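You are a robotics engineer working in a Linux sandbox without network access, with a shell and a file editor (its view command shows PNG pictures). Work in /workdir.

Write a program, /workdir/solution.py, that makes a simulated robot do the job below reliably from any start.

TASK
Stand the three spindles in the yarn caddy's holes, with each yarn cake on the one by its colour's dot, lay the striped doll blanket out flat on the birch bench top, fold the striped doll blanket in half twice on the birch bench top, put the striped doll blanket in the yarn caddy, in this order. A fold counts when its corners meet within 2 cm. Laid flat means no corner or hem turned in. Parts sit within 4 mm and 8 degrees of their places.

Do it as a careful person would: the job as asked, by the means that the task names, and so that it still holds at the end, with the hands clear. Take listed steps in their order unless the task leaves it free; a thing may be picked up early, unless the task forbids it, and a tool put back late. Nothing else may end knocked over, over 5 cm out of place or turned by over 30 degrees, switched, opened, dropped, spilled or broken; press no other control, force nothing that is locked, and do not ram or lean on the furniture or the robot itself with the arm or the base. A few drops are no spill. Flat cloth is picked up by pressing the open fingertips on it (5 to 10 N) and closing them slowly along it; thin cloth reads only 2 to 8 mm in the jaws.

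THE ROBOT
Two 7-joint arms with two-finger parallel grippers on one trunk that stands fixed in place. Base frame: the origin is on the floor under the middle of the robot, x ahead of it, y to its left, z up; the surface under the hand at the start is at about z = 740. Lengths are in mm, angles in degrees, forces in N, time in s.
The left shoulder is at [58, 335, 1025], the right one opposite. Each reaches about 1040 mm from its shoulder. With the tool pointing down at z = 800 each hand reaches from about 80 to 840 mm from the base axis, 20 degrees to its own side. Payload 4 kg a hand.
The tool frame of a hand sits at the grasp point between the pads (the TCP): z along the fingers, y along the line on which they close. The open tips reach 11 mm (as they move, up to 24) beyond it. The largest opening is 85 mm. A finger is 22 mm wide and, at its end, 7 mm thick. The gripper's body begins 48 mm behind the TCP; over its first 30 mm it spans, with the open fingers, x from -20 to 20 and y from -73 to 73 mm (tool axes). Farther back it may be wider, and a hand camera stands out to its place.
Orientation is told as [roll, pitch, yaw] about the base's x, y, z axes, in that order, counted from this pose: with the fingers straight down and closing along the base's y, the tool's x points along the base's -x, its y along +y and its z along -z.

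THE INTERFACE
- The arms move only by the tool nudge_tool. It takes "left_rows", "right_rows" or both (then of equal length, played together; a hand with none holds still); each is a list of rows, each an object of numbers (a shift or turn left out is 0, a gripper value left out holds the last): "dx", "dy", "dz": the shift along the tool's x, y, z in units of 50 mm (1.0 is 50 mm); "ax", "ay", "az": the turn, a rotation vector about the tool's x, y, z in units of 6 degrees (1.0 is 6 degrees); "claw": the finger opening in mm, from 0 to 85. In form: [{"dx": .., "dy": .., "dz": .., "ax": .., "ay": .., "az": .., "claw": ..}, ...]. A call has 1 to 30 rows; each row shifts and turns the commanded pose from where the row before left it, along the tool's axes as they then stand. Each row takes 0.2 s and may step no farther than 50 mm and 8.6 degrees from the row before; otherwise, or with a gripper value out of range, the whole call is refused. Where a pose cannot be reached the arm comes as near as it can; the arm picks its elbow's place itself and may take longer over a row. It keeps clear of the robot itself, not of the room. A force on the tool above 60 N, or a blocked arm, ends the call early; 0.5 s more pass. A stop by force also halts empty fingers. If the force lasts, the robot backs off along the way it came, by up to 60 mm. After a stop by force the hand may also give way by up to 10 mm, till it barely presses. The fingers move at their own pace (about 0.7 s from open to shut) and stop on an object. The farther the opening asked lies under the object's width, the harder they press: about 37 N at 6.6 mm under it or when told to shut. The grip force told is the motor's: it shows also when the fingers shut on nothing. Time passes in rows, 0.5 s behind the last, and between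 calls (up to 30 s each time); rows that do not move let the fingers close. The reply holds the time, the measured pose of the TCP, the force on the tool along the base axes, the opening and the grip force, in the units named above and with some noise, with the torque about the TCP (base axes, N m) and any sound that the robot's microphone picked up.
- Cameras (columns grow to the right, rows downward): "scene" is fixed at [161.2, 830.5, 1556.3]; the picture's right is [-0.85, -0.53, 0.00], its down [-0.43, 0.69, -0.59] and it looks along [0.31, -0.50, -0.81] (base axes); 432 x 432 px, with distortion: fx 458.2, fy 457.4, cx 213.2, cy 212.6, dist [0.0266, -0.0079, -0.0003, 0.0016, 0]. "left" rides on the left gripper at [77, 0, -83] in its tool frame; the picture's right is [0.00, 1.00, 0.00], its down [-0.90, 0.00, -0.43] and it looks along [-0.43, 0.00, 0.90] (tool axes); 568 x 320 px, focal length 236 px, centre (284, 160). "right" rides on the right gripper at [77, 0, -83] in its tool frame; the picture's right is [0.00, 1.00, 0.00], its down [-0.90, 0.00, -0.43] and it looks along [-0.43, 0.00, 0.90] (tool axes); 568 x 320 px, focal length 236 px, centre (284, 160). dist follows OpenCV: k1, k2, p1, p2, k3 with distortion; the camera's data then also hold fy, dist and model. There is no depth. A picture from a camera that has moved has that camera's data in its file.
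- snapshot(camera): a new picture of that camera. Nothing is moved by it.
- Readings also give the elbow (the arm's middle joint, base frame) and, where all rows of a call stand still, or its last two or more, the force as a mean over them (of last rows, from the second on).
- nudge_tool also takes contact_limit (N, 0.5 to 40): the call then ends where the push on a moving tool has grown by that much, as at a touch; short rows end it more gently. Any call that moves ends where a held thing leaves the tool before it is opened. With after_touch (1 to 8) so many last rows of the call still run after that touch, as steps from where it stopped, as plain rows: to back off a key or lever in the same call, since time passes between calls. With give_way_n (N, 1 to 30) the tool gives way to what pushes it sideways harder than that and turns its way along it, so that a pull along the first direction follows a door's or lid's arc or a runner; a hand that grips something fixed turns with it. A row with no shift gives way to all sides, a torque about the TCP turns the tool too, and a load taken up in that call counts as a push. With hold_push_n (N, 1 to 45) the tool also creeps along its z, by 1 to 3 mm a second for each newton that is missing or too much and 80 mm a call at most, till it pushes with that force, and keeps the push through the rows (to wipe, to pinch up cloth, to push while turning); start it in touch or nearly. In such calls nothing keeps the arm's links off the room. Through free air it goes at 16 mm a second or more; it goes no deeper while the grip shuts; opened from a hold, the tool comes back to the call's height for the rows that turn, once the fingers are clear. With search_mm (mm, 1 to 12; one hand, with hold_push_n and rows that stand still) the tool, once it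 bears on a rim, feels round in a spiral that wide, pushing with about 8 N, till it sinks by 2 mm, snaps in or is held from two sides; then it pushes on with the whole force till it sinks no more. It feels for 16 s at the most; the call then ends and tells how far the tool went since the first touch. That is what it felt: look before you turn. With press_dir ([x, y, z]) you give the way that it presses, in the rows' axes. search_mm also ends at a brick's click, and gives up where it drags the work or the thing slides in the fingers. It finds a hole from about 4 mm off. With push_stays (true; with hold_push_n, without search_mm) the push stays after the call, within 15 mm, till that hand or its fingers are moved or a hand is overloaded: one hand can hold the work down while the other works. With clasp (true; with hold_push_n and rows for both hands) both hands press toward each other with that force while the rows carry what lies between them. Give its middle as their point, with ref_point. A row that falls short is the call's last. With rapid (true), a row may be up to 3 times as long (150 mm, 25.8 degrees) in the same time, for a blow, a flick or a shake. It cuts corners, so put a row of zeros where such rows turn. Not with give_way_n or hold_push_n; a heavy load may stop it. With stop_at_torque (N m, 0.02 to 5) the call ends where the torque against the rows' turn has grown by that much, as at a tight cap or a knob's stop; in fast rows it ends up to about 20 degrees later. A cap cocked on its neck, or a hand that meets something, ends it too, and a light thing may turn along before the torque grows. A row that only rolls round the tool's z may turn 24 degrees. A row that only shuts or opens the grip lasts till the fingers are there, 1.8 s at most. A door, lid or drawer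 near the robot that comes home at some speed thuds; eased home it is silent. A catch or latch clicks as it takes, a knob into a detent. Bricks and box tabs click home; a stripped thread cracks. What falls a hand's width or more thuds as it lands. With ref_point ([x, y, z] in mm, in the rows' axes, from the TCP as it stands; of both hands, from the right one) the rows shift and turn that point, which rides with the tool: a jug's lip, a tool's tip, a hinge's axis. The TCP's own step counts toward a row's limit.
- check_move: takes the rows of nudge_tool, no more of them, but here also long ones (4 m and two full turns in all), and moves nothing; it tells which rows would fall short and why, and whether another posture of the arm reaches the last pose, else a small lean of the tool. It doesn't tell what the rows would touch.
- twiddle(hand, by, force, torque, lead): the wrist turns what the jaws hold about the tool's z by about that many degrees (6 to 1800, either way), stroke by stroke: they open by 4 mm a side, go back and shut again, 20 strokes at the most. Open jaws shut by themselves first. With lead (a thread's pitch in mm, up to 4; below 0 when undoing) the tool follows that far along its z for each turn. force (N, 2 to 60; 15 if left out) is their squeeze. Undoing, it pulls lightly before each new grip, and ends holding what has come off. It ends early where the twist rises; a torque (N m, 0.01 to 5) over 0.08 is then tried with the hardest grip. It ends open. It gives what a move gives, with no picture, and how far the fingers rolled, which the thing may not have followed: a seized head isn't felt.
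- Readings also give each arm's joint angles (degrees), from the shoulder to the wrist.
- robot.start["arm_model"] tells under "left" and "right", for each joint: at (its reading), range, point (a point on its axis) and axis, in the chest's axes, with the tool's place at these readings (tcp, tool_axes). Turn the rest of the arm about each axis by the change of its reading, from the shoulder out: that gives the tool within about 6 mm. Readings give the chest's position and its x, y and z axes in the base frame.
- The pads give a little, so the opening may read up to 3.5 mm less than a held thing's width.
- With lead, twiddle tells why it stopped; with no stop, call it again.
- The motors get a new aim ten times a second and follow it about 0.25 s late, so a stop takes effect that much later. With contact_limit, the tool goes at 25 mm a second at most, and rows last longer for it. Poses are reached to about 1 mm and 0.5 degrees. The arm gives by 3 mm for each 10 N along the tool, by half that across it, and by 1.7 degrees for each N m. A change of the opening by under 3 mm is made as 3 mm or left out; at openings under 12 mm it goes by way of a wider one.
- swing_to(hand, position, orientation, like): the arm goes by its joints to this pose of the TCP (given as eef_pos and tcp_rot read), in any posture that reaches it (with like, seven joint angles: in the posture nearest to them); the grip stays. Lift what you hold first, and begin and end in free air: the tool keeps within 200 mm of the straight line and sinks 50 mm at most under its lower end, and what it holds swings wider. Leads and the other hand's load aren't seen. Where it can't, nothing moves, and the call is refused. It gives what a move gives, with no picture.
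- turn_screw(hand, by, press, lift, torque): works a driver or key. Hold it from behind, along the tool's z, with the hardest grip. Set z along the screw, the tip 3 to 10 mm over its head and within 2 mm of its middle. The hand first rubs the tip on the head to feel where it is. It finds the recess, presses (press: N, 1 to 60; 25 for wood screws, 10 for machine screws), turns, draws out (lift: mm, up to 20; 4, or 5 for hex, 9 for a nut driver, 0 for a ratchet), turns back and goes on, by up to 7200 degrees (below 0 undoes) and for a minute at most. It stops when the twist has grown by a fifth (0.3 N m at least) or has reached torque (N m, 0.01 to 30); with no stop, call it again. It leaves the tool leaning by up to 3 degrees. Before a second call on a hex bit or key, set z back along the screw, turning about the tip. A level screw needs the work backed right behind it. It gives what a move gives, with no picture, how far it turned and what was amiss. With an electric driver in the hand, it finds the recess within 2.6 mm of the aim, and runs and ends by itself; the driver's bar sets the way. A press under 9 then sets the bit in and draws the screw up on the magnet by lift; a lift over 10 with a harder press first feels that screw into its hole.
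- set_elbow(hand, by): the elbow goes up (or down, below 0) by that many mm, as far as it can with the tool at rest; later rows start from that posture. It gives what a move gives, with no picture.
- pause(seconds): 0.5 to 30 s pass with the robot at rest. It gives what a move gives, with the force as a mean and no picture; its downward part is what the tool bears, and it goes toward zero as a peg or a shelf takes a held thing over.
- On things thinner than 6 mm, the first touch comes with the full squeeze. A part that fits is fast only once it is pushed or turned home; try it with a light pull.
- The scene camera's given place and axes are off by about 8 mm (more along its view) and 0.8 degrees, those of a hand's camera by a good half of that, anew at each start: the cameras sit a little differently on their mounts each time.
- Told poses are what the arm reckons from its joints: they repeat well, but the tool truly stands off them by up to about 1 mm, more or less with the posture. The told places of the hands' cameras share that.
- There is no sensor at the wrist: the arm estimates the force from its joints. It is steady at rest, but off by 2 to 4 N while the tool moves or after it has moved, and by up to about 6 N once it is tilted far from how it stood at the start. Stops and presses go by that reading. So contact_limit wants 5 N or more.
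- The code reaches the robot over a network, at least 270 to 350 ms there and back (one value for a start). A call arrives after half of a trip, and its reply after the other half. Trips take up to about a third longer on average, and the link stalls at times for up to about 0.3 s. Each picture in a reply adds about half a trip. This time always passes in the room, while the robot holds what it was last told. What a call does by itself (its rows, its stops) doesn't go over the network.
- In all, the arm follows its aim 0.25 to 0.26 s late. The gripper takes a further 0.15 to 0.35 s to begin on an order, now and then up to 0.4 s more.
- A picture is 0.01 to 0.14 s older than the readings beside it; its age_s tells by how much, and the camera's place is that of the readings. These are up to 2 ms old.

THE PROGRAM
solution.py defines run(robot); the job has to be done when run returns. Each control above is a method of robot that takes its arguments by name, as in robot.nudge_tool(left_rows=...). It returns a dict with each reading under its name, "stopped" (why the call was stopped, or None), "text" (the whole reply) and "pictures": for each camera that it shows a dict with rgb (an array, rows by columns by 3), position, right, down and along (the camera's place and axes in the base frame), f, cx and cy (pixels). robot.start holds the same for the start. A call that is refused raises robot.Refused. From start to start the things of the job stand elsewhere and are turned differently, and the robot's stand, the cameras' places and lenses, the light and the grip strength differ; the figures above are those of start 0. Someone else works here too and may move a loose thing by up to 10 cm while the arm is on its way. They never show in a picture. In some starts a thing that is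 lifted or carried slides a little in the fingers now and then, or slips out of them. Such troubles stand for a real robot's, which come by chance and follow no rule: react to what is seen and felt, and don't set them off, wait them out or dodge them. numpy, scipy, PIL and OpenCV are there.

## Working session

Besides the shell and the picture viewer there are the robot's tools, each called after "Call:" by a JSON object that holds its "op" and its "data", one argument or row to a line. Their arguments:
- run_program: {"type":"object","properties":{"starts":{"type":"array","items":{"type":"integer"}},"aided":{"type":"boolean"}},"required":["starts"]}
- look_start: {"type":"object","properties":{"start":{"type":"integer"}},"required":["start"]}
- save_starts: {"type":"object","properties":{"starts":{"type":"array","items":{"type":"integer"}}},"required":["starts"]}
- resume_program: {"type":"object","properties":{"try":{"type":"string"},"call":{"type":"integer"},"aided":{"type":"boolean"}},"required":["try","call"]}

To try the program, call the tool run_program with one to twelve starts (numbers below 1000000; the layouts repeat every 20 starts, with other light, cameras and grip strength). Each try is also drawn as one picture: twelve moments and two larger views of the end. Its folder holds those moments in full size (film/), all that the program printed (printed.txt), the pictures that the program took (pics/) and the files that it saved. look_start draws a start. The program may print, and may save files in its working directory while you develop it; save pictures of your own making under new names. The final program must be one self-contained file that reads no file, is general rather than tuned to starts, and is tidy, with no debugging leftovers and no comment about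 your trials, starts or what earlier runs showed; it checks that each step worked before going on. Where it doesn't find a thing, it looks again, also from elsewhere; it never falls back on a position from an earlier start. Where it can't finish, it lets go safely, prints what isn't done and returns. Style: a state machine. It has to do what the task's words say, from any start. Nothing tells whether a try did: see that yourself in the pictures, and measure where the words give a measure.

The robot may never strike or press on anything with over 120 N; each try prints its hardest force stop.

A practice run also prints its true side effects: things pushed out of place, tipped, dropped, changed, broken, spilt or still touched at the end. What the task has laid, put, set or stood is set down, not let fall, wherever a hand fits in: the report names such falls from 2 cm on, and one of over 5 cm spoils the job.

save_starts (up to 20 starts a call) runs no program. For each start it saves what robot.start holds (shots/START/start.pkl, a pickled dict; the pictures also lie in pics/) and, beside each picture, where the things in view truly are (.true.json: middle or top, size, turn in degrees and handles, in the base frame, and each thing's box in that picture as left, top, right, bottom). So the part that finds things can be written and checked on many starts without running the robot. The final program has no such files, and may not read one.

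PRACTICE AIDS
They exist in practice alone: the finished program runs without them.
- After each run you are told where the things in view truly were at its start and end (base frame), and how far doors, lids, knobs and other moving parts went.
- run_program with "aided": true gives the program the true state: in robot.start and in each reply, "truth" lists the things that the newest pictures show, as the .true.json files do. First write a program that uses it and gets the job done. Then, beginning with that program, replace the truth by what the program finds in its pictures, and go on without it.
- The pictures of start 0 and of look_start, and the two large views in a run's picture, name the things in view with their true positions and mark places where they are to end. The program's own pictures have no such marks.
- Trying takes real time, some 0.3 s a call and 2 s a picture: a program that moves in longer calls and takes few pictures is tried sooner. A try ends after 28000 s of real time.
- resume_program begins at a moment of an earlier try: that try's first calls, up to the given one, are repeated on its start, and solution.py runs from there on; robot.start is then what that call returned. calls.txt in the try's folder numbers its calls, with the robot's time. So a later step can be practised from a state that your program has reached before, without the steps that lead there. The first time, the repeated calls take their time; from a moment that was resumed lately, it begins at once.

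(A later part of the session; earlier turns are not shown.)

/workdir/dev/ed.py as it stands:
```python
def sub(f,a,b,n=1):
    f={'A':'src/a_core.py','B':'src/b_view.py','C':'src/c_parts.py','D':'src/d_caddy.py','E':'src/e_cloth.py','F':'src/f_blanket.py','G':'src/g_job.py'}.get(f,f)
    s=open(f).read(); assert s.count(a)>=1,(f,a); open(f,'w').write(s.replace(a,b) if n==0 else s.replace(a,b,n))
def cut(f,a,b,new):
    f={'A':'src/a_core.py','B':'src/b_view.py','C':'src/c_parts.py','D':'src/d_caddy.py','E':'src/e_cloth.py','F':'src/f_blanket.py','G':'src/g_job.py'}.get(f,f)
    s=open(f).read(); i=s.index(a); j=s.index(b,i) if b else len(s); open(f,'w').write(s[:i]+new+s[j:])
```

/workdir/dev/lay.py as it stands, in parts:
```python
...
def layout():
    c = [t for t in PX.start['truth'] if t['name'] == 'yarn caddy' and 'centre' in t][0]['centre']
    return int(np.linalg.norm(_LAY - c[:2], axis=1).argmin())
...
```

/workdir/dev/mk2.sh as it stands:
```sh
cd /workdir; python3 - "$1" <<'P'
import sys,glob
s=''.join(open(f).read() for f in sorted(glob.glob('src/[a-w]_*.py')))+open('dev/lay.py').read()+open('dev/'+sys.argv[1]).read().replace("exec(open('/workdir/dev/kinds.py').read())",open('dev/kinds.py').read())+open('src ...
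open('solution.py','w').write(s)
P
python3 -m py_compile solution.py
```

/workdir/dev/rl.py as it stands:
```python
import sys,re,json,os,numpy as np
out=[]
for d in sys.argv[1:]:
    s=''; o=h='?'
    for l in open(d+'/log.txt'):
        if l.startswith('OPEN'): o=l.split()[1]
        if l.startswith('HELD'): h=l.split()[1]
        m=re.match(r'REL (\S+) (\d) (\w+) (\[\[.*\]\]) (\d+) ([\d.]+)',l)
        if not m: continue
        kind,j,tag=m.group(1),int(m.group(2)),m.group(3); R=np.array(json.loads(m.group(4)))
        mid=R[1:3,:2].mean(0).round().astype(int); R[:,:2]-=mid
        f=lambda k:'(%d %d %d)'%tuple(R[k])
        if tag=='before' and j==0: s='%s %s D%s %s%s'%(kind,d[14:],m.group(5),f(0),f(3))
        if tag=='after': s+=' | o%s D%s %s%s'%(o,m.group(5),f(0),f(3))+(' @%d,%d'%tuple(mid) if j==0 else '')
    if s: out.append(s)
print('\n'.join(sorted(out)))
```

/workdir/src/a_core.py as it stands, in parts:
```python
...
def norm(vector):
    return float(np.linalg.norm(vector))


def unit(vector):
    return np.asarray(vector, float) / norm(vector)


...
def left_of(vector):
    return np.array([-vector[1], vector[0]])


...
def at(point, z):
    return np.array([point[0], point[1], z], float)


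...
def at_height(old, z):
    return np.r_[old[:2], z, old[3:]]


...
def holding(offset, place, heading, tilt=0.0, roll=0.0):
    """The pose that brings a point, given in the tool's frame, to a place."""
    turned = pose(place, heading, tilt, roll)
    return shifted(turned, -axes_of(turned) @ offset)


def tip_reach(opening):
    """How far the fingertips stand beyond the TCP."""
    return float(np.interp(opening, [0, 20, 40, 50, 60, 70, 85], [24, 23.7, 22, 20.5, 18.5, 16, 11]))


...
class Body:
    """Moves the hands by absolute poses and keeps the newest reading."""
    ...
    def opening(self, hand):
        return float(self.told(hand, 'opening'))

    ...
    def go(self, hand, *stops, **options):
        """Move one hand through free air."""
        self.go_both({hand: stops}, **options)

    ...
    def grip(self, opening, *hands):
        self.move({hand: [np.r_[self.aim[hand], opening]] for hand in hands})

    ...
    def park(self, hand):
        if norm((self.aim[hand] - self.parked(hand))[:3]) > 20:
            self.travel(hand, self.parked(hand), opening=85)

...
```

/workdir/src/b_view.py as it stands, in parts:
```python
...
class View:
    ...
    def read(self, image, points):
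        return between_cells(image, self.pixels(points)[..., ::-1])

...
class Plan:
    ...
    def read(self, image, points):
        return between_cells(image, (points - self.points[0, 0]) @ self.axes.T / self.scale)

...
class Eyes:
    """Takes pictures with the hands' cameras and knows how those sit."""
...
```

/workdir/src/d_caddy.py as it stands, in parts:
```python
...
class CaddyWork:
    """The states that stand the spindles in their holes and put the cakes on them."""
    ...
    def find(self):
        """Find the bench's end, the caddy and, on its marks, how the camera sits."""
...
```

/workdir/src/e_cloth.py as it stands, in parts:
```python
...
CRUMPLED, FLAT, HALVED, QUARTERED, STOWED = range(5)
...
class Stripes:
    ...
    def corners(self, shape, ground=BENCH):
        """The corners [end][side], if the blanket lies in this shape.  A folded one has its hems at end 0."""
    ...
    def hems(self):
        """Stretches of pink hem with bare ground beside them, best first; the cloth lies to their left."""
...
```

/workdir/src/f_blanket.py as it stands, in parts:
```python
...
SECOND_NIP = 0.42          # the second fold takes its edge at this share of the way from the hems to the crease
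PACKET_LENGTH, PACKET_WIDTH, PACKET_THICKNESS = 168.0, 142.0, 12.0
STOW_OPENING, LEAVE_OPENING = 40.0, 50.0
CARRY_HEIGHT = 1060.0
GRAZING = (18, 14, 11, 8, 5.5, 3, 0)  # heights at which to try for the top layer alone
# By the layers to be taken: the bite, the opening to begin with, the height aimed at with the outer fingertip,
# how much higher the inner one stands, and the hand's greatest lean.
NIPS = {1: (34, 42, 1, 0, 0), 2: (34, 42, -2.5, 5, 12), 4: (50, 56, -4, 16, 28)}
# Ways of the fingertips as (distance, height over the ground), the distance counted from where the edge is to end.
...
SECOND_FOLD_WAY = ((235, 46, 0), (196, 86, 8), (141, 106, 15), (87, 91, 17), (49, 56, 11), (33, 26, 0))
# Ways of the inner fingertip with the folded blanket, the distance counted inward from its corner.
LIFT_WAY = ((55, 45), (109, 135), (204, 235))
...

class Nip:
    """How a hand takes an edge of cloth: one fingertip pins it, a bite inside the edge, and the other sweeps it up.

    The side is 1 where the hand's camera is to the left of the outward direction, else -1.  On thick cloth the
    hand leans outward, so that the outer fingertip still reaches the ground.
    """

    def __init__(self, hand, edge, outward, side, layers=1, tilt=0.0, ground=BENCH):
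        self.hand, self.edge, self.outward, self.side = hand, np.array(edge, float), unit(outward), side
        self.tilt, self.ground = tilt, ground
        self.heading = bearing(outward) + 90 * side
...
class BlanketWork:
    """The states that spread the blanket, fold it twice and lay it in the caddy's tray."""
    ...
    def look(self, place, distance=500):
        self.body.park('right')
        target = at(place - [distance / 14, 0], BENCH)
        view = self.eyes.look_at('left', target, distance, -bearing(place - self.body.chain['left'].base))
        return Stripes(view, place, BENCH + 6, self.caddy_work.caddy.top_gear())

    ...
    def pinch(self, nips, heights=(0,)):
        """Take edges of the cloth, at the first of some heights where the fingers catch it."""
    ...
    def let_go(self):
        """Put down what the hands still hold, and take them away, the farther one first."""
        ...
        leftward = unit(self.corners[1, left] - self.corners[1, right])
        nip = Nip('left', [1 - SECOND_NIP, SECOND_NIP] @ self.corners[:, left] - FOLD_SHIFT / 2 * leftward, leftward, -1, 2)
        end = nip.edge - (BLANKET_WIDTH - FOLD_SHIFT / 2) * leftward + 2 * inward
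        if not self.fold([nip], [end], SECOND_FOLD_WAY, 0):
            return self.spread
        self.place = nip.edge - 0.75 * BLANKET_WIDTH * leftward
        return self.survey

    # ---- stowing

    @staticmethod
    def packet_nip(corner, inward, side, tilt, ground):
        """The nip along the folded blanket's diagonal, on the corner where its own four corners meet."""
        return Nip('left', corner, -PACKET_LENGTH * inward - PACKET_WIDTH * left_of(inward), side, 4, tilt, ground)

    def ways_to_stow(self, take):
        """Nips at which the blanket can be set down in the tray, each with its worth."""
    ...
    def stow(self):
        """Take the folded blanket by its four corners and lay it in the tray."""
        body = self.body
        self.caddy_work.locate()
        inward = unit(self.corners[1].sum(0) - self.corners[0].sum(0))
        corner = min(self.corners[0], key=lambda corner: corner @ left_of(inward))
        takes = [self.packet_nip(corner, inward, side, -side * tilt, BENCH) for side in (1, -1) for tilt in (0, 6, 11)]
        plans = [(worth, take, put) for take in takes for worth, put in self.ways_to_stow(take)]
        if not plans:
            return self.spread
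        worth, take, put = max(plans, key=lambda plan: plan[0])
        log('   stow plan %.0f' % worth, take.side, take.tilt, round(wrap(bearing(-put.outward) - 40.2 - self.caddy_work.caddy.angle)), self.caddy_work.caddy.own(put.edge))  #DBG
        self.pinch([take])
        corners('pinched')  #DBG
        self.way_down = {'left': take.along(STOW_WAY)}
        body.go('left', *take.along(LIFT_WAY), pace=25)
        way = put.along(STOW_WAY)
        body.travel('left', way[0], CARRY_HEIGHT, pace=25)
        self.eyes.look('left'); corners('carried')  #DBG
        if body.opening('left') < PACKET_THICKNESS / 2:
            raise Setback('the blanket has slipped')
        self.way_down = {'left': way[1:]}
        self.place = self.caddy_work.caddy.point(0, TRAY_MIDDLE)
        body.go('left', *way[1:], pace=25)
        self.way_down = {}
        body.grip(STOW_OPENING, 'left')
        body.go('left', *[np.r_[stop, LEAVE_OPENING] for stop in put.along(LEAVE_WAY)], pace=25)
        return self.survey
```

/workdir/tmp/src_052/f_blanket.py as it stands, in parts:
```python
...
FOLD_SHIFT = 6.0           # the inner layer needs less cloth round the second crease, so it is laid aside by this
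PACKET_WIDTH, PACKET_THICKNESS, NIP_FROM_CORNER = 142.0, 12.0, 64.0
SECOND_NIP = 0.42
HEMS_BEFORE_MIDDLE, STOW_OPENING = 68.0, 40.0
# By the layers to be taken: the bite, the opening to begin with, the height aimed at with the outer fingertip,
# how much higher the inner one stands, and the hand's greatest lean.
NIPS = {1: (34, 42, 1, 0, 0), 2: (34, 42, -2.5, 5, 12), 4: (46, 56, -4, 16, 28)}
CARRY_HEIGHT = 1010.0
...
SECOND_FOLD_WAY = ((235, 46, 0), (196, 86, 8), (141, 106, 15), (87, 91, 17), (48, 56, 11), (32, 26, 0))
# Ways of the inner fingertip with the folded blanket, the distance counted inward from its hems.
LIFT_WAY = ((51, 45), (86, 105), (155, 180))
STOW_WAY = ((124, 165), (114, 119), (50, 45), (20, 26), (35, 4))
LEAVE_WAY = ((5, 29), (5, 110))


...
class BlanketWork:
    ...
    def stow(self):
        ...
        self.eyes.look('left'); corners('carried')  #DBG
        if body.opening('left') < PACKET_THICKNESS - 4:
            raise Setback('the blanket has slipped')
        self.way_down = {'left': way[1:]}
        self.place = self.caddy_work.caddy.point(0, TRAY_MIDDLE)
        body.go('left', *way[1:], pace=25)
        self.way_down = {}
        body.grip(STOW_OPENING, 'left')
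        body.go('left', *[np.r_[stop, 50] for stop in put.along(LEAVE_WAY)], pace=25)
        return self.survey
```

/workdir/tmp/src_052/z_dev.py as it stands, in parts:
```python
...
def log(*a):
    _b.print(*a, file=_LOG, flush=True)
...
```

```bash
cd /workdir && cp -r src tmp/src_055 && python3 - <<'P'
exec(open('dev/ed.py').read())
old=open('tmp/src_052/f_blanket.py').read()
new=old[old.index('    # ---- stowing'):].rstrip('\n')+'\n\n\n'
cut('F','    # ---- stowing',None,new)
cut('F','PACKET_LENGTH, PACKET_WIDTH','GRAZING =','''PACKET_WIDTH, PACKET_THICKNESS, NIP_FROM_CORNER = 142.0, 12.0, 64.0
HEMS_BEFORE_MIDDLE, STOW_OPENING, LEAVE_OPENING = 68.0, 40.0, 50.0
CARRY_HEIGHT = 1010.0
''')
sub('F','4: (50, 56, -4, 16, 28)','4: (46, 56, -4, 16, 28)')
cut('F','# Ways of the inner fingertip with','\n\nclass Nip','''# Ways of the inner fingertip with the folded blanket, the distance counted inward from its hems.
LIFT_WAY = ((51, 45), (86, 105), (155, 180))
STOW_WAY = ((124, 165), (114, 119), (50, 45), (20, 26), (35, 4))
LEAVE_WAY = ((5, 29), (5, 110))
''')
sub('F','np.r_[stop, 50] for','np.r_[stop, LEAVE_OPENING] for')
P
cat > dev/r10.py <<'E'
STARTS = [0, 1, 2, 3, 4, 5, 6, 7, 8, 11, 13, 17]
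exec(open('/workdir/dev/kinds.py').read())
_once = BlanketWork.fold_once
def fold_once(self):
    C = corners('flat'); o = np.argsort(C[:, 0]); n, f = (p[np.argsort(C[p, 1])] for p in (o[:2], o[2:])); self.order = [n[0], f[0], f[1], n[1]]
    return _once(self)
BlanketWork.fold_once = fold_once
def run(robot):
    body = Body(robot); eyes = Eyes(body); work = CaddyWork(body, eyes); bw = BlanketWork(body, eyes, work)
    first = STARTS.index(layout()) + ROT
    body.park('right'); work.find()
    state = bw.survey; n = 0
    while state != bw.stow and n < 12:
        log('STATE', state.__name__); n += 1
        try: state = state()
        except Setback as e:
            log('SETBACK', e); state = bw.let_go
    if state != bw.stow: return
    order = bw.order; c = bw.corners; place = None
    for j in range(REPEATS):
        kind = list(KINDS)[(first + j * STEP) % len(KINDS)]; K = dict(BASE, **KINDS[kind]); log('KIND', kind); NIPS[4] = K['grip']
        inward = unit(c[1].sum(0) - c[0].sum(0)); corner = min(c[0], key=lambda corner: corner @ left_of(inward))
        if place is None: place = corner + [10, 10], inward
        def rel(tag, corner, inward, look=True):
            if look: eyes.look('left')
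            C = corners(tag)
            if C is None: return 0
            R = np.c_[(C[order, :2] - corner) @ np.array([left_of(inward), inward]).T, C[order, 2] - 740]
            D2 = np.linalg.norm(R[:, None, :2] - R[None, :, :2], axis=2).max()
            log('REL', kind, j, tag, R.round().astype(int).tolist(), '%.0f' % D2, body.opening('left')); return D2
        if rel('before', corner, inward, False) > 30: break
        try:
            def nip(corner, inward): return Nip('left', corner + K['lat'] * left_of(inward), -inward, 1, 4, 0)
            def along(n, way):
                return [holding(np.array([0, -n.side * 6, tip_reach(12)]), at(n.edge - a * n.outward - l * left_of(n.outward), n.ground + h + 8.7), n.heading, n.tilt, n.side * lean) for a, h, l, lean in way]
            take, put = nip(corner, inward), nip(*place)
            bw.shape = CRUMPLED; bw.pinch([take]); log('OPEN', body.opening('left'))
            body.go('left', *along(take, K['lift']), pace=25)
            way = along(put, K['way'])
            body.go('left', at_height(way[0], 1010) + [0, 100, 0, 30, 0, 0], at_height(way[0], 1010), way[0], pace=25)
            if j == 0 and WATCH:
                for k, w in enumerate(way[1:]): body.go('left', w, pace=25); rel('w%d' % k, *place)
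            else: body.go('left', *way[1:], pace=25)
            bw.way_down = {}; log('HELD', body.opening('left'))
            body.grip(K['open'], 'left')
            body.go('left', *[np.r_[stop, K['opens']] for stop in along(put, K['leave'])], pace=25)
        except Setback as e:
            log('SETBACK', e); bw.let_go()
        bw.stripes = bw.look(bw.place); bw.stripes.rough = None; bw.stripes.corners(QUARTERED); rel('after', *place, False)
        c = bw.stripes.rough
        if c is None: break
        bw.place = c.mean((0, 1))
E
cat > dev/kinds.py <<'E'
ROT, REPEATS, STEP, WATCH = 0, 3, 0, False
BASE = dict(lat=64, grip=(46, 56, -4, 16, 28), lift=((51, 45, 0, 28), (86, 105, 0, 28), (155, 180, 0, 28)),
            way=((124, 165, -22, 28), (100, 119, -22, 28), (40, 45, -22, 28), (8, 24, -22, 28), (18, 6, -17, 28), (38, 4, 0, 28)),
            open=40, leave=((5, 29, 0, 28), (5, 110, 0, 28)), opens=50)
TURNED = ((51, 45, 0, 28), (90, 105, 0, 5), (150, 160, 0, -30), (175, 185, 0, -30))
KINDS = dict(DRAG={},
             TURN=dict(lift=TURNED, way=((149, 165, 0, -30), (139, 119, 0, -30), (95, 80, 0, -15), (50, 45, 0, 15), (20, 26, 0, 28), (35, 4, 0, 28))),
             BOTH=dict(lift=TURNED, way=((149, 165, -22, -30), (130, 119, -22, -30), (85, 80, -22, -15), (40, 45, -22, 15), (8, 24, -22, 28), (18, 6, -17, 28), (38, 4, 0, 28))))
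E
sh dev/mk2.sh r10.py
```

```text
(no output)
```

Call:
{"op": "run_program", "data": {
  "starts": [380,381,382,383,384,385,386,387,388,391,393,397],
  "aided": true
}}

```text
start 380: the program ran to its end; ended at 281 s after 102 calls; force stops 0; side effects: none; picture: runs/056_start380/film.png
truly, at the start (base frame, mm): caddy spindle middle [491.0, 494.0, 752.0], turned 91.0 degrees; yarn cake middle [397.0, 552.0, 766.0], turned -89.0 degrees; caddy spindle middle [490.0, 554.0, 752.0], turned 91.0 degrees; yarn cake middle [395.0, 632.0, 766.0], turned -89.0 degrees; caddy spindle middle [489.0, 614.0, 752.0], turned 91.0 degrees; yarn cake middle [398.0, 472.0, 766.0], turned -89.0 degrees; striped doll blanket middle [447.0, 171.0, 765.0], its own corners [[462.0, 152.0, 743.0], [462.0, 260.0, 743.0], [402.0, 236.0, 758.0], [377.0, 44.0, 743.0]], 26% lying open; birch bench top top [635.0, 455.0, 740.0], turned -90.0 degrees; yarn caddy top [446.0, 553.0, 746.0], turned 91.0 degrees; yarn caddy middle [402.0, 552.0, 756.0], turned 91.0 degrees; orange jumper middle [663.0, -137.0, 769.0], its own corners (two of the hem, then the upper outer ends) [[769.0, -144.0, 744.0], [565.0, -207.0, 743.0], [609.0, -148.0, 743.0], [660.0, -86.0, 743.0]], the middle of its top edge [694.0, -191.0, 741.0], 17% lying open
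truly, at the end (base frame, mm): caddy spindle middle [491.0, 494.0, 752.0], turned 91.0 degrees; yarn cake middle [397.0, 552.0, 766.0], turned -89.0 degrees; caddy spindle middle [490.0, 554.0, 752.0], turned 91.0 degrees; yarn cake middle [395.0, 632.0, 766.0], turned -89.0 degrees; caddy spindle middle [489.0, 614.0, 752.0], turned 91.0 degrees; yarn cake middle [398.0, 472.0, 766.0], turned -89.0 degrees; striped doll blanket middle [435.0, 55.0, 753.0], its own corners [[365.0, -14.0, 746.0], [361.0, -17.0, 750.0], [361.0, -4.0, 758.0], [359.0, -5.0, 743.0]], 26% lying open; birch bench top top [635.0, 455.0, 740.0], turned -90.0 degrees; yarn caddy top [446.0, 553.0, 746.0], turned 91.0 degrees

start 381: the program ran to its end; ended at 226 s after 80 calls; force stops 0; side effects: none; picture: runs/056_start381/film.png
truly, at the start (base frame, mm): caddy spindle middle [575.0, 413.0, 752.0], turned 63.0 degrees; yarn cake middle [519.0, 508.0, 766.0], turned -117.0 degrees; caddy spindle middle [602.0, 467.0, 752.0], turned 63.0 degrees; yarn cake middle [554.0, 580.0, 766.0], turned -116.0 degrees; caddy spindle middle [629.0, 520.0, 752.0], turned 63.0 degrees; yarn cake middle [483.0, 437.0, 766.0], turned -116.0 degrees; striped doll blanket middle [397.0, 120.0, 765.0], its own corners [[412.0, 101.0, 743.0], [412.0, 210.0, 743.0], [352.0, 186.0, 758.0], [327.0, -6.0, 743.0]], 26% lying open; birch bench top top [585.0, 405.0, 740.0], turned -90.0 degrees; yarn caddy top [562.0, 486.0, 746.0], turned 64.0 degrees; yarn caddy middle [523.0, 506.0, 756.0], turned 64.0 degrees; orange jumper middle [613.0, -187.0, 769.0], its own corners (two of the hem, then the upper outer ends) [[719.0, -194.0, 744.0], [515.0, -258.0, 743.0], [559.0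, -198.0, 743.0], [610.0, -136.0, 743.0]], the middle of its top edge [644.0, -242.0, 741.0], 17% lying open
truly, at the end (base frame, mm): caddy spindle middle [575.0, 413.0, 752.0], turned 63.0 degrees; yarn cake middle [519.0, 508.0, 766.0], turned -117.0 degrees; caddy spindle middle [602.0, 467.0, 752.0], turned 63.0 degrees; yarn cake middle [554.0, 580.0, 766.0], turned -116.0 degrees; caddy spindle middle [629.0, 520.0, 752.0], turned 63.0 degrees; yarn cake middle [483.0, 437.0, 766.0], turned -116.0 degrees; striped doll blanket middle [379.0, -1.0, 759.0], its own corners [[354.0, -65.0, 746.0], [319.0, -58.0, 757.0], [331.0, -72.0, 748.0], [333.0, -69.0, 743.0]], 23% lying open; birch bench top top [585.0, 405.0, 740.0], turned -90.0 degrees; yarn caddy top [562.0, 486.0, 746.0], turned 64.0 degrees

start 382: the program ran to its end; ended at 264 s after 91 calls; force stops 0; side effects: none; picture: runs/056_start382/film.png
truly, at the start (base frame, mm): caddy spindle middle [598.0, 674.0, 752.0], turned 156.0 degrees; yarn cake middle [505.0, 614.0, 766.0], turned -24.0 degrees; caddy spindle middle [543.0, 699.0, 752.0], turned 156.0 degrees; yarn cake middle [432.0, 647.0, 766.0], turned -24.0 degrees; caddy spindle middle [489.0, 724.0, 752.0], turned 156.0 degrees; yarn cake middle [578.0, 581.0, 766.0], turned -24.0 degrees; striped doll blanket middle [447.0, 171.0, 765.0], its own corners [[462.0, 152.0, 743.0], [462.0, 260.0, 743.0], [402.0, 236.0, 758.0], [377.0, 44.0, 743.0]], 26% lying open; birch bench top top [635.0, 455.0, 740.0], turned -90.0 degrees; yarn caddy top [525.0, 658.0, 746.0], turned 156.0 degrees; yarn caddy middle [507.0, 618.0, 756.0], turned 156.0 degrees; orange jumper middle [663.0, -137.0, 769.0],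 its own corners (two of the hem, then the upper outer ends) [[769.0, -144.0, 744.0], [565.0, -207.0, 743.0], [609.0, -148.0, 743.0], [660.0, -86.0, 743.0]], the middle of its top edge [694.0, -191.0, 741.0], 17% lying open
truly, at the end (base frame, mm): caddy spindle middle [598.0, 674.0, 752.0], turned 156.0 degrees; yarn cake middle [505.0, 614.0, 766.0], turned -24.0 degrees; caddy spindle middle [543.0, 699.0, 752.0], turned 156.0 degrees; yarn cake middle [432.0, 647.0, 766.0], turned -24.0 degrees; caddy spindle middle [489.0, 724.0, 752.0], turned 156.0 degrees; yarn cake middle [578.0, 581.0, 766.0], turned -24.0 degrees; striped doll blanket middle [354.0, 30.0, 754.0], its own corners [[288.0, -37.0, 743.0], [279.0, -26.0, 757.0], [288.0, -44.0, 752.0], [276.0, -34.0, 748.0]], 25% lying open; birch bench top top [635.0, 455.0, 740.0], turned -90.0 degrees; yarn caddy top [525.0, 658.0, 746.0], turned 156.0 degrees

start 383: the program ran to its end; ended at 253 s after 92 calls; force stops 0; side effects: none; picture: runs/056_start383/film.png
truly, at the start (base frame, mm): caddy spindle middle [554.0, 401.0, 752.0], turned 108.0 degrees; yarn cake middle [446.0, 429.0, 766.0], turned -72.0 degrees; caddy spindle middle [535.0, 458.0, 752.0], turned 108.0 degrees; yarn cake middle [421.0, 505.0, 766.0], turned -72.0 degrees; caddy spindle middle [516.0, 515.0, 752.0], turned 108.0 degrees; yarn cake middle [471.0, 353.0, 766.0], turned -72.0 degrees; striped doll blanket middle [397.0, 21.0, 765.0], its own corners [[412.0, 2.0, 743.0], [412.0, 110.0, 743.0], [352.0, 86.0, 758.0], [327.0, -106.0, 743.0]], 26% lying open; birch bench top top [585.0, 305.0, 740.0], turned -90.0 degrees; yarn caddy top [493.0, 444.0, 746.0], turned 108.0 degrees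; yarn caddy middle [451.0, 430.0, 756.0], turned 108.0 degrees
truly, at the end (base frame, mm): caddy spindle middle [554.0, 401.0, 752.0], turned 108.0 degrees; yarn cake middle [446.0, 429.0, 766.0], turned -72.0 degrees; caddy spindle middle [535.0, 458.0, 752.0], turned 108.0 degrees; yarn cake middle [421.0, 505.0, 766.0], turned -72.0 degrees; caddy spindle middle [516.0, 515.0, 752.0], turned 108.0 degrees; yarn cake middle [471.0, 353.0, 766.0], turned -72.0 degrees; striped doll blanket middle [421.0, -31.0, 754.0], its own corners [[358.0, -89.0, 742.0], [347.0, -93.0, 756.0], [347.0, -103.0, 749.0], [348.0, -104.0, 744.0]], 25% lying open; birch bench top top [585.0, 305.0, 740.0], turned -90.0 degrees; yarn caddy top [493.0, 444.0, 746.0], turned 108.0 degrees

start 384: the program ran to its end; ended at 288 s after 104 calls; force stops 0; side effects: none; picture: runs/056_start384/film.png
truly, at the start (base frame, mm): caddy spindle middle [650.0, 542.0, 752.0], turned 125.0 degrees; yarn cake middle [539.0, 538.0, 766.0], turned -55.0 degrees; caddy spindle middle [616.0, 591.0, 752.0], turned 125.0 degrees; yarn cake middle [493.0, 604.0, 766.0], turned -55.0 degrees; caddy spindle middle [582.0, 641.0, 752.0], turned 125.0 degrees; yarn cake middle [584.0, 472.0, 766.0], turned -55.0 degrees; striped doll blanket middle [497.0, 121.0, 765.0], its own corners [[512.0, 102.0, 743.0], [512.0, 210.0, 743.0], [452.0, 186.0, 758.0], [427.0, -6.0, 743.0]], 26% lying open; birch bench top top [685.0, 405.0, 740.0], turned -90.0 degrees; yarn caddy top [579.0, 566.0, 746.0], turned 125.0 degrees; yarn caddy middle [543.0, 541.0, 756.0], turned 125.0 degrees
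truly, at the end (base frame, mm): caddy spindle middle [650.0, 542.0, 752.0], turned 125.0 degrees; yarn cake middle [539.0, 538.0, 766.0], turned -55.0 degrees; caddy spindle middle [616.0, 591.0, 752.0], turned 125.0 degrees; yarn cake middle [493.0, 604.0, 766.0], turned -55.0 degrees; caddy spindle middle [582.0, 641.0, 752.0], turned 125.0 degrees; yarn cake middle [584.0, 472.0, 766.0], turned -55.0 degrees; striped doll blanket middle [352.0, 3.0, 758.0], its own corners [[285.0, -71.0, 759.0], [291.0, -75.0, 759.0], [307.0, -76.0, 765.0], [287.0, -57.0, 761.0]], 23% lying open; birch bench top top [685.0, 405.0, 740.0], turned -90.0 degrees; yarn caddy top [579.0, 566.0, 746.0], turned 125.0 degrees

start 385: the program ran to its end; ended at 224 s after 82 calls; force stops 0; side effects: none; picture: runs/056_start385/film.png
truly, at the start (base frame, mm): caddy spindle middle [504.0, 314.0, 752.0], turned 67.0 degrees; yarn cake middle [441.0, 406.0, 766.0], turned -113.0 degrees; caddy spindle middle [527.0, 369.0, 752.0], turned 67.0 degrees; yarn cake middle [473.0, 480.0, 766.0], turned -113.0 degrees; caddy spindle middle [551.0, 425.0, 752.0], turned 67.0 degrees; yarn cake middle [410.0, 333.0, 766.0], turned -113.0 degrees; striped doll blanket middle [397.0, 21.0, 765.0], its own corners [[412.0, 2.0, 743.0], [412.0, 110.0, 743.0], [352.0, 86.0, 758.0], [327.0, -106.0, 743.0]], 26% lying open; birch bench top top [585.0, 305.0, 740.0], turned -90.0 degrees; yarn caddy top [486.0, 387.0, 746.0], turned 67.0 degrees; yarn caddy middle [446.0, 404.0, 756.0], turned 67.0 degrees
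truly, at the end (base frame, mm): caddy spindle middle [504.0, 314.0, 752.0], turned 67.0 degrees; yarn cake middle [441.0, 406.0, 766.0], turned -113.0 degrees; caddy spindle middle [527.0, 369.0, 752.0], turned 67.0 degrees; yarn cake middle [473.0, 480.0, 766.0], turned -113.0 degrees; caddy spindle middle [551.0, 425.0, 752.0], turned 67.0 degrees; yarn cake middle [410.0, 333.0, 766.0], turned -113.0 degrees; striped doll blanket middle [405.0, -44.0, 757.0], its own corners [[338.0, -92.0, 743.0], [348.0, -114.0, 757.0], [362.0, -121.0, 750.0], [360.0, -115.0, 747.0]], 24% lying open; birch bench top top [585.0, 305.0, 740.0], turned -90.0 degrees; yarn caddy top [486.0, 387.0, 746.0], turned 67.0 degrees

start 386: the program ran to its end; ended at 240 s after 89 calls; force stops 0; side effects: none; picture: runs/056_start386/film.png
truly, at the start (base frame, mm): caddy spindle middle [526.0, 688.0, 752.0], turned 163.0 degrees; yarn cake middle [442.0, 616.0, 766.0], turned -17.0 degrees; caddy spindle middle [469.0, 706.0, 752.0], turned 163.0 degrees; yarn cake middle [365.0, 640.0, 766.0], turned -17.0 degrees; caddy spindle middle [412.0, 723.0, 752.0], turned 163.0 degrees; yarn cake middle [518.0, 593.0, 766.0], turned -17.0 degrees; striped doll blanket middle [447.0, 170.0, 765.0], its own corners [[462.0, 151.0, 743.0], [462.0, 260.0, 743.0], [402.0, 236.0, 758.0], [377.0, 44.0, 743.0]], 26% lying open; birch bench top top [635.0, 455.0, 740.0], turned -90.0 degrees; yarn caddy top [456.0, 663.0, 746.0], turned 163.0 degrees; yarn caddy middle [443.0, 621.0, 756.0], turned 163.0 degrees; orange jumper middle [663.0, -137.0, 769.0], its own corners (two of the hem, then the upper outer ends) [[769.0, -144.0, 744.0], [565.0, -208.0, 743.0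], [609.0, -148.0, 743.0], [660.0, -86.0, 743.0]], the middle of its top edge [694.0, -192.0, 741.0], 17% lying open
truly, at the end (base frame, mm): caddy spindle middle [526.0, 688.0, 752.0], turned 163.0 degrees; yarn cake middle [442.0, 616.0, 766.0], turned -17.0 degrees; caddy spindle middle [469.0, 706.0, 752.0], turned 163.0 degrees; yarn cake middle [365.0, 640.0, 766.0], turned -17.0 degrees; caddy spindle middle [412.0, 723.0, 752.0], turned 163.0 degrees; yarn cake middle [518.0, 593.0, 766.0], turned -17.0 degrees; striped doll blanket middle [429.0, 60.0, 754.0], its own corners [[357.0, 1.0, 743.0], [346.0, 10.0, 757.0], [351.0, -10.0, 748.0], [346.0, 5.0, 746.0]], 26% lying open; birch bench top top [635.0, 455.0, 740.0], turned -90.0 degrees; yarn caddy top [456.0, 663.0, 746.0], turned 163.0 degrees

start 387: the program ran to its end; ended at 239 s after 87 calls; force stops 0; side effects: none; picture: runs/056_start387/film.png
truly, at the start (base frame, mm): caddy spindle middle [519.0, 712.0, 752.0], turned -158.0 degrees; yarn cake middle [499.0, 603.0, 766.0], turned 22.0 degrees; caddy spindle middle [463.0, 689.0, 752.0], turned -158.0 degrees; yarn cake middle [425.0, 572.0, 766.0], turned 22.0 degrees; caddy spindle middle [408.0, 666.0, 752.0], turned -158.0 degrees; yarn cake middle [573.0, 633.0, 766.0], turned 22.0 degrees; striped doll blanket middle [447.0, 171.0, 765.0], its own corners [[462.0, 152.0, 743.0], [462.0, 260.0, 743.0], [402.0, 236.0, 758.0], [377.0, 44.0, 743.0]], 26% lying open; birch bench top top [635.0, 455.0, 740.0], turned -90.0 degrees; yarn caddy top [480.0, 648.0, 746.0], turned -158.0 degrees; yarn caddy middle [497.0, 607.0, 756.0], turned -158.0 degrees; orange jumper middle [663.0, -137.0, 769.0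], its own corners (two of the hem, then the upper outer ends) [[769.0, -144.0, 744.0], [565.0, -207.0, 743.0], [609.0, -148.0, 743.0], [660.0, -86.0, 743.0]], the middle of its top edge [694.0, -191.0, 741.0], 17% lying open
truly, at the end (base frame, mm): caddy spindle middle [519.0, 712.0, 752.0], turned -158.0 degrees; yarn cake middle [499.0, 603.0, 766.0], turned 22.0 degrees; caddy spindle middle [463.0, 689.0, 752.0], turned -158.0 degrees; yarn cake middle [425.0, 572.0, 766.0], turned 22.0 degrees; caddy spindle middle [408.0, 666.0, 752.0], turned -158.0 degrees; yarn cake middle [573.0, 633.0, 766.0], turned 22.0 degrees; striped doll blanket middle [381.0, 44.0, 756.0], its own corners [[312.0, -25.0, 744.0], [339.0, -34.0, 753.0], [350.0, -44.0, 744.0], [349.0, -30.0, 744.0]], 25% lying open; birch bench top top [635.0, 455.0, 740.0], turned -90.0 degrees

start 388: the program ran to its end; ended at 218 s after 80 calls; force stops 0; side effects: none; picture: runs/056_start388/film.png
truly, at the start (base frame, mm): caddy spindle middle [578.0, 372.0, 752.0], turned 93.0 degrees; yarn cake middle [482.0, 428.0, 766.0], turned -87.0 degrees; caddy spindle middle [575.0, 432.0, 752.0], turned 93.0 degrees; yarn cake middle [478.0, 508.0, 766.0], turned -87.0 degrees; caddy spindle middle [572.0, 492.0, 752.0], turned 93.0 degrees; yarn cake middle [485.0, 348.0, 766.0], turned -87.0 degrees; striped doll blanket middle [397.0, 21.0, 765.0], its own corners [[412.0, 2.0, 743.0], [412.0, 110.0, 743.0], [352.0, 86.0, 758.0], [327.0, -106.0, 743.0]], 26% lying open; birch bench top top [585.0, 305.0, 740.0], turned -90.0 degrees; yarn caddy top [531.0, 430.0, 746.0], turned 93.0 degrees; yarn caddy middle [487.0, 428.0, 756.0], turned 93.0 degrees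; orange jumper middle [613.0, -287.0, 769.0], its own corners (two of the hem, then the upper outer ends) [[719.0, -294.0, 744.0], [515.0, -357.0, 743.0], [559.0, -298.0, 743.0], [610.0, -236.0, 743.0]], the middle of its top edge [644.0, -341.0, 741.0], 17% lying open
truly, at the end (base frame, mm): caddy spindle middle [578.0, 372.0, 752.0], turned 93.0 degrees; yarn cake middle [482.0, 428.0, 766.0], turned -87.0 degrees; caddy spindle middle [575.0, 432.0, 752.0], turned 93.0 degrees; yarn cake middle [478.0, 508.0, 766.0], turned -87.0 degrees; caddy spindle middle [572.0, 492.0, 752.0], turned 93.0 degrees; yarn cake middle [485.0, 348.0, 766.0], turned -87.0 degrees; striped doll blanket middle [405.0, -38.0, 758.0], its own corners [[338.0, -93.0, 743.0], [361.0, -109.0, 754.0], [374.0, -113.0, 749.0], [368.0, -116.0, 743.0]], 23% lying open; birch bench top top [585.0, 305.0, 740.0], turned -90.0 degrees; yarn caddy top [531.0, 430.0, 746.0], turned 93.0 degrees

start 391: the program ran to its end; ended at 365 s after 133 calls; force stops 0; side effects: none; picture: runs/056_start391/film.png
truly, at the start (base frame, mm): caddy spindle middle [301.0, 485.0, 752.0], turned -90.0 degrees; yarn cake middle [395.0, 425.0, 766.0], turned 90.0 degrees; caddy spindle middle [301.0, 425.0, 752.0], turned -90.0 degrees; yarn cake middle [395.0, 345.0, 766.0], turned 90.0 degrees; caddy spindle middle [301.0, 365.0, 752.0], turned -90.0 degrees; yarn cake middle [395.0, 505.0, 766.0], turned 90.0 degrees; striped doll blanket middle [397.0, 21.0, 765.0], its own corners [[412.0, 2.0, 743.0], [412.0, 110.0, 743.0], [352.0, 86.0, 758.0], [327.0, -106.0, 743.0]], 26% lying open; birch bench top top [585.0, 305.0, 740.0], turned -90.0 degrees; yarn caddy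 top [346.0, 425.0, 746.0], turned -90.0 degrees; yarn caddy middle [390.0, 425.0, 756.0], turned -90.0 degrees
truly, at the end (base frame, mm): caddy spindle middle [301.0, 485.0, 752.0], turned -90.0 degrees; yarn cake middle [395.0, 425.0, 766.0], turned 90.0 degrees; caddy spindle middle [301.0, 425.0, 752.0], turned -90.0 degrees; yarn cake middle [395.0, 345.0, 766.0], turned 90.0 degrees; caddy spindle middle [301.0, 365.0, 752.0], turned -90.0 degrees; yarn cake middle [395.0, 505.0, 766.0], turned 90.0 degrees; striped doll blanket middle [427.0, -7.0, 754.0], its own corners [[359.0, -70.0, 746.0], [353.0, -81.0, 747.0], [356.0, -70.0, 756.0], [358.0, -63.0, 742.0]], 26% lying open; birch bench top top [585.0, 305.0, 740.0], turned -90.0 degrees; yarn caddy top [346.0, 425.0, 746.0], turned -90.0 degrees

start 393: the program ran to its end; ended at 243 s after 89 calls; force stops 0; side effects: none; picture: runs/056_start393/film.png
truly, at the start (base frame, mm): caddy spindle middle [399.0, 452.0, 752.0], turned -19.0 degrees; yarn cake middle [486.0, 522.0, 766.0], turned 161.0 degrees; caddy spindle middle [456.0, 433.0, 752.0], turned -19.0 degrees; yarn cake middle [561.0, 496.0, 766.0], turned 161.0 degrees; caddy spindle middle [512.0, 414.0, 752.0], turned -19.0 degrees; yarn cake middle [410.0, 547.0, 766.0], turned 161.0 degrees; striped doll blanket middle [447.0, 170.0, 765.0], its own corners [[462.0, 151.0, 743.0], [462.0, 260.0, 743.0], [402.0, 236.0, 758.0], [377.0, 44.0, 743.0]], 26% lying open; birch bench top top [635.0, 455.0, 740.0], turned -90.0 degrees; yarn caddy top [470.0, 475.0, 746.0], turned -19.0 degrees; yarn caddy middle [484.0, 517.0, 756.0], turned -19.0 degrees; orange jumper middle [663.0, -137.0, 769.0],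 its own corners (two of the hem, then the upper outer ends) [[769.0, -144.0, 744.0], [565.0, -208.0, 743.0], [609.0, -148.0, 743.0], [660.0, -86.0, 743.0]], the middle of its top edge [694.0, -192.0, 741.0], 17% lying open
truly, at the end (base frame, mm): caddy spindle middle [399.0, 452.0, 752.0], turned -19.0 degrees; yarn cake middle [486.0, 522.0, 766.0], turned 161.0 degrees; caddy spindle middle [456.0, 433.0, 752.0], turned -19.0 degrees; yarn cake middle [561.0, 496.0, 766.0], turned 161.0 degrees; caddy spindle middle [512.0, 414.0, 752.0], turned -19.0 degrees; yarn cake middle [410.0, 547.0, 766.0], turned 161.0 degrees; striped doll blanket middle [453.0, 114.0, 748.0], its own corners [[329.0, 248.0, 743.0], [531.0, 178.0, 749.0], [408.0, -40.0, 743.0], [435.0, -72.0, 744.0]], 54% lying open; birch bench top top [635.0, 455.0, 740.0], turned -90.0 degrees; yarn caddy top [470.0, 475.0, 746.0], turned -19.0 degrees

start 397: the program ran to its end; ended at 246 s after 91 calls; force stops 0; side effects: none; picture: runs/056_start397/film.png
truly, at the start (base frame, mm): caddy spindle middle [385.0, 475.0, 752.0], turned -21.0 degrees; yarn cake middle [474.0, 542.0, 766.0], turned 159.0 degrees; caddy spindle middle [441.0, 454.0, 752.0], turned -21.0 degrees; yarn cake middle [548.0, 514.0, 766.0], turned 159.0 degrees; caddy spindle middle [497.0, 433.0, 752.0], turned -21.0 degrees; yarn cake middle [399.0, 570.0, 766.0], turned 159.0 degrees; striped doll blanket middle [397.0, 171.0, 765.0], its own corners [[412.0, 152.0, 743.0], [412.0, 260.0, 743.0], [352.0, 236.0, 758.0], [327.0, 44.0, 743.0]], 26% lying open; birch bench top top [585.0, 455.0, 740.0], turned -90.0 degrees; yarn caddy top [456.0, 496.0, 746.0], turned -21.0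 degrees; yarn caddy middle [472.0, 537.0, 756.0], turned -21.0 degrees; orange jumper middle [613.0, -137.0, 769.0], its own corners (two of the hem, then the upper outer ends) [[719.0, -144.0, 744.0], [515.0, -207.0, 743.0], [559.0, -148.0, 743.0], [610.0, -86.0, 743.0]], the middle of its top edge [644.0, -191.0, 741.0], 17% lying open
truly, at the end (base frame, mm): caddy spindle middle [385.0, 475.0, 752.0], turned -21.0 degrees; yarn cake middle [474.0, 542.0, 766.0], turned 159.0 degrees; caddy spindle middle [441.0, 454.0, 752.0], turned -21.0 degrees; yarn cake middle [548.0, 514.0, 766.0], turned 159.0 degrees; caddy spindle middle [497.0, 433.0, 752.0], turned -21.0 degrees; yarn cake middle [399.0, 570.0, 766.0], turned 159.0 degrees; striped doll blanket middle [368.0, 36.0, 756.0], its own corners [[299.0, -25.0, 743.0], [290.0, -19.0, 756.0], [305.0, -39.0, 748.0], [299.0, -33.0, 747.0]], 25% lying open; birch bench top top [585.0, 455.0, 740.0], turned -90.0 degrees; yarn caddy top [456.0, 496.0, 746.0], turned -21.0 degrees
```

```bash
cd /workdir; python3 dev/rl.py runs/056_* | cut -c1-200; grep -h 'SETBACK\|Error' runs/056_*/log.txt; grep 'STATE\|shape\|CLOTH' runs/056_start393/log.txt | cut -c1-170 | head -40
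```

```text
BOTH 382 D17 (11 -4 3)(7 -4 18) | o14.4 D22 (13 -8 3)(4 1 21) @-14,-30 | o11.1 D15 (7 -3 3)(9 -2 18) | o11.5 D20 (2 6 3)(12 -4 17)
BOTH 385 D18 (12 -5 3)(6 -2 18) | o11.3 D38 (27 -22 3)(4 -13 17) @-12,9
BOTH 388 D13 (5 -5 3)(9 -3 18) | o15.1 D14 (5 -8 3)(8 -6 18) @-17,-9 | o12.0 D41 (23 -32 3)(6 -10 14)
BOTH 397 D15 (8 -6 3)(9 -6 18) | o12.4 D24 (20 -2 6)(8 -13 21) @-10,-4 | o10.8 D21 (8 2 3)(13 -12 13) | o14.0 D25 (11 -4 3)(16 -14 16)
DRAG 380 D12 (6 -5 3)(10 0 19) | o13.3 D11 (10 -2 3)(9 0 18) @-2,-2 | o11.0 D15 (13 -5 3)(11 0 18) | o11.0 D13 (11 -3 3)(12 -1 18)
DRAG 383 D11 (9 -4 3)(5 4 19) | o12.6 D14 (11 7 3)(7 1 18) @-6,-10 | o11.5 D14 (12 7 2)(9 0 17) | o11.5 D18 (14 12 2)(10 1 16)
DRAG 386 D16 (6 -1 3)(7 -1 18) | o11.6 D17 (3 7 3)(10 -2 19) @6,-6 | o13.2 D19 (2 7 3)(11 -3 20) | o12.7 D21 (4 8 3)(12 -3 17)
DRAG 391 D15 (4 2 4)(9 -2 19) | o12.7 D13 (4 7 3)(7 0 16) @5,-1 | o12.7 D17 (11 4 3)(5 2 17) | o13.3 D19 (12 2 2)(5 0 16)
TURN 381 D14 (7 -1 3)(12 0 19) | o11.5 D16 (5 4 3)(15 -1 17) @-14,-26 | o11.5 D36 (7 22 6)(12 -13 17)
TURN 384 D9 (5 -2 3)(6 5 22) | o15.5 D14 (13 -1 15)(5 3 30) @-12,-25 | o13.6 D19 (17 1 20)(1 11 30) | o16.4 D28 (16 0 21)(-4 19 25)
TURN 387 D17 (12 -1 3)(6 -1 18) | o13.7 D14 (8 2 3)(7 1 18) @4,-12 | o12.0 D26 (20 -1 3)(4 -1 19) | o12.0 D42 (11 -37 4)(3 -10 13)
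SETBACK a move ended early: out of reach
SETBACK a move ended early: out of reach
SETBACK a move ended early: out of reach
SETBACK a move ended early: out of reach
SETBACK a move ended early: out of reach
SETBACK a move ended early: out of reach
SETBACK a move ended early: out of reach
SETBACK a move ended early: out of reach
SETBACK a move ended early: out of reach
SETBACK a move ended early: out of reach
SETBACK a move ended early: out of reach
SETBACK a move ended early: out of reach
SETBACK a move ended early: stopped in row 13 (left hand): the held thing left the tool; the commanded pose is now the measured one
SETBACK a move ended early: out of reach
SETBACK a move ended early: out of reach
SETBACK a move ended early: out of reach
STATE survey
CLOTH  [[462, 151, 743], [462, 260, 743], [402, 236, 758], [377, 44, 743]] open 0.26 top 812.0 spread 232.1/232.1
STATE spread
STATE let_go
STATE survey
CLOTH  [[489, 147, 743], [399, 241, 743], [490, 28, 763], [681, -23, 747]] open 0.45 top 792.0 spread 386.3/386.3
   shape 1 across [251.8 282.  282.8] along [161.2 170.6 263.5] cut [ 2.8  7.1 45.6  2.8] filled 0.22 back 2916
STATE spread
STATE survey
CLOTH  [[527, 3, 743], [448, -2, 743], [500, 53, 743], [450, 285, 766]] open 0.4 top 772.0 spread 293.2/292.3
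STATE spread
STATE survey
CLOTH  [[521, 65, 743], [421, 24, 743], [381, 62, 743], [439, 267, 748]] open 0.36 top 792.0 spread 243.7/243.7
   shape 1 across [246.  224.1 289.4] along [145.5 172.1 189.2] cut [45.4  7.   5.  19.2] filled 0.29 back 2210
STATE spread
STATE survey
CLOTH  [[506, 134, 743], [361, 188, 777], [443, -2, 747], [414, 26, 742]] open 0.36 top 791.0 spread 209.1/206.9
STATE spread
STATE survey
CLOTH  [[329, 248, 743], [531, 178, 749], [408, -40, 743], [435, -72, 744]] open 0.54 top 772.0 spread 337.1/337.1
   shape 1 across [326.5 332.5 329. ] along [132.  169.4 209.9] cut [ 0.   0.  50.6  0. ] filled 0.50 back 227
```

```bash
cd /workdir && for d in runs/056_*; do echo $d $(grep -h '^KIND\|SETBACK' $d/log.txt | cut -c1-12 | tr '\n' ' '); done; grep -B4 -m1 'SETBACK' runs/056_start382/log.txt | cut -c1-420;  grep -B6 -A6 -m1 'SETBACK' runs/056_start393/log.txt | cut -c1-300
```

```text
runs/056_start380 KIND DRAG KIND DRAG KIND DRAG
runs/056_start381 KIND TURN SETBACK a mo KIND TURN SETBACK a mo KIND TURN
runs/056_start382 KIND BOTH SETBACK a mo KIND BOTH SETBACK a mo KIND BOTH SETBACK a mo
runs/056_start383 KIND DRAG KIND DRAG KIND DRAG
runs/056_start384 KIND TURN SETBACK a mo KIND TURN SETBACK a mo KIND TURN SETBACK a mo
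runs/056_start385 KIND BOTH SETBACK a mo KIND BOTH
runs/056_start386 KIND DRAG KIND DRAG KIND DRAG
runs/056_start387 KIND TURN KIND TURN KIND TURN SETBACK a mo
runs/056_start388 KIND BOTH SETBACK a mo KIND BOTH SETBACK a mo KIND BOTH
runs/056_start391 KIND DRAG KIND DRAG KIND DRAG
runs/056_start393 SETBACK a mo
runs/056_start397 KIND BOTH SETBACK a mo KIND BOTH SETBACK a mo KIND BOTH SETBACK a mo
   pinch 0 [('left', 14.4)]
OPEN 14.4
   #58 nudge l [517.6  30.1 956.8 -93.9  -0.1 -29.4] F [ 0.5  0.4 -2.4] o 11.5 25 q [ 26  62  -6  28  -8 117  62] t167/571  
   #59 nudge l [ 499.5   36.4 1008.7  -88.7   -0.2  -29.7] F [ 1.8  0.3 -1.4] o 11.1 24 q [ 21  57 -22  32   1 118  52] t170/592  SHORT left hand out of reach, approached as far as the arm can: row 10 (row 10: joint 6 at its end (1 is at the shoulder); short by 17.0 mm and 5.0 degrees)
SETBACK a move ended early: out of reach
   #18 nudge r [392.1  71.4 768.2 -55.2  -5.9   0. ] F [-0.3 -1.2  4.9] o 4.4 28 q [ 58  48  18  93 -28  44 -80] t55/148  
   #19 nudge l [406.5 191.1 767.5  58.5  -6.   -0.1] F [-3.3  1.5  9.7] o 6.0 8 q [  8  38 -13 119   5  26 -81] t56/163  
   #19 nudge r [392.2  71.5 768.  -55.2  -5.8   0. ] F [-0.8 -1.7  6.5] o 3.9 36 q [ 58  48  18  92 -28  44 -80] t56/163  
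   pinch 0 [('left', 6.0), ('right', 3.9)]
   #20 nudge l [385.9 210.3 985.1  88.   -5.9  -0.1] F [-1.   0.7 -2. ] o 0.0 28 q [   5    9  -12  110   -4   60 -102] t59/197 stopped in row 13 (left hand): the held thing left the tool; the commanded pose is now the measured one 
   #20 nudge r [385.6  50.2 986.  -88.   -6.2  -0.1] F [-1.2  0.5  0.6] o 3.9 37 q [  68   28   33   86  -21   68 -118] t59/197 stopped in row 13 (left hand): the held thing left the tool; the commanded pose is now the measured one 
SETBACK a move ended early: stopped in row 13 (left hand): the held thing left the tool; the commanded pose is now the measured one
STATE let_go
   #21 nudge l [638.4 211.4 785.5  89.8  -5.9   0. ] F [ 0.8 -0.5 -1.1] o 0.0 30 q [  5  53  -7  74  -1  52 -98] t63/225  
   #21 nudge r [638.7  48.4 785.6 -89.9  -6.3  -0.1] F [-0.2  0.1  1.2] o 3.9 37 q [  40   66   27   47  -32   70 -107] t63/225  
   #22 nudge l [638.3 211.6 785.3  89.9  -5.9  -0.1] F [ 0.3  0.1 -2. ] o 49.9 0 q [  5  53  -7  74  -1  52 -98] t67/242  
   #22 nudge r [638.5  48.4 786.  -89.8  -6.3   0. ] F [ 0.3 -0.4  1.6] o 49.9 0 q [  40   66   27   47  -32   70 -107] t67/242  
   #23 nudge l [638.  211.5 864.6  89.9  -5.9  -0.1] F [ 0.  -0.3 -0.8] o 49.9 0 q [  5  47  -6  70  -2  62 -99] t69/247  
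```

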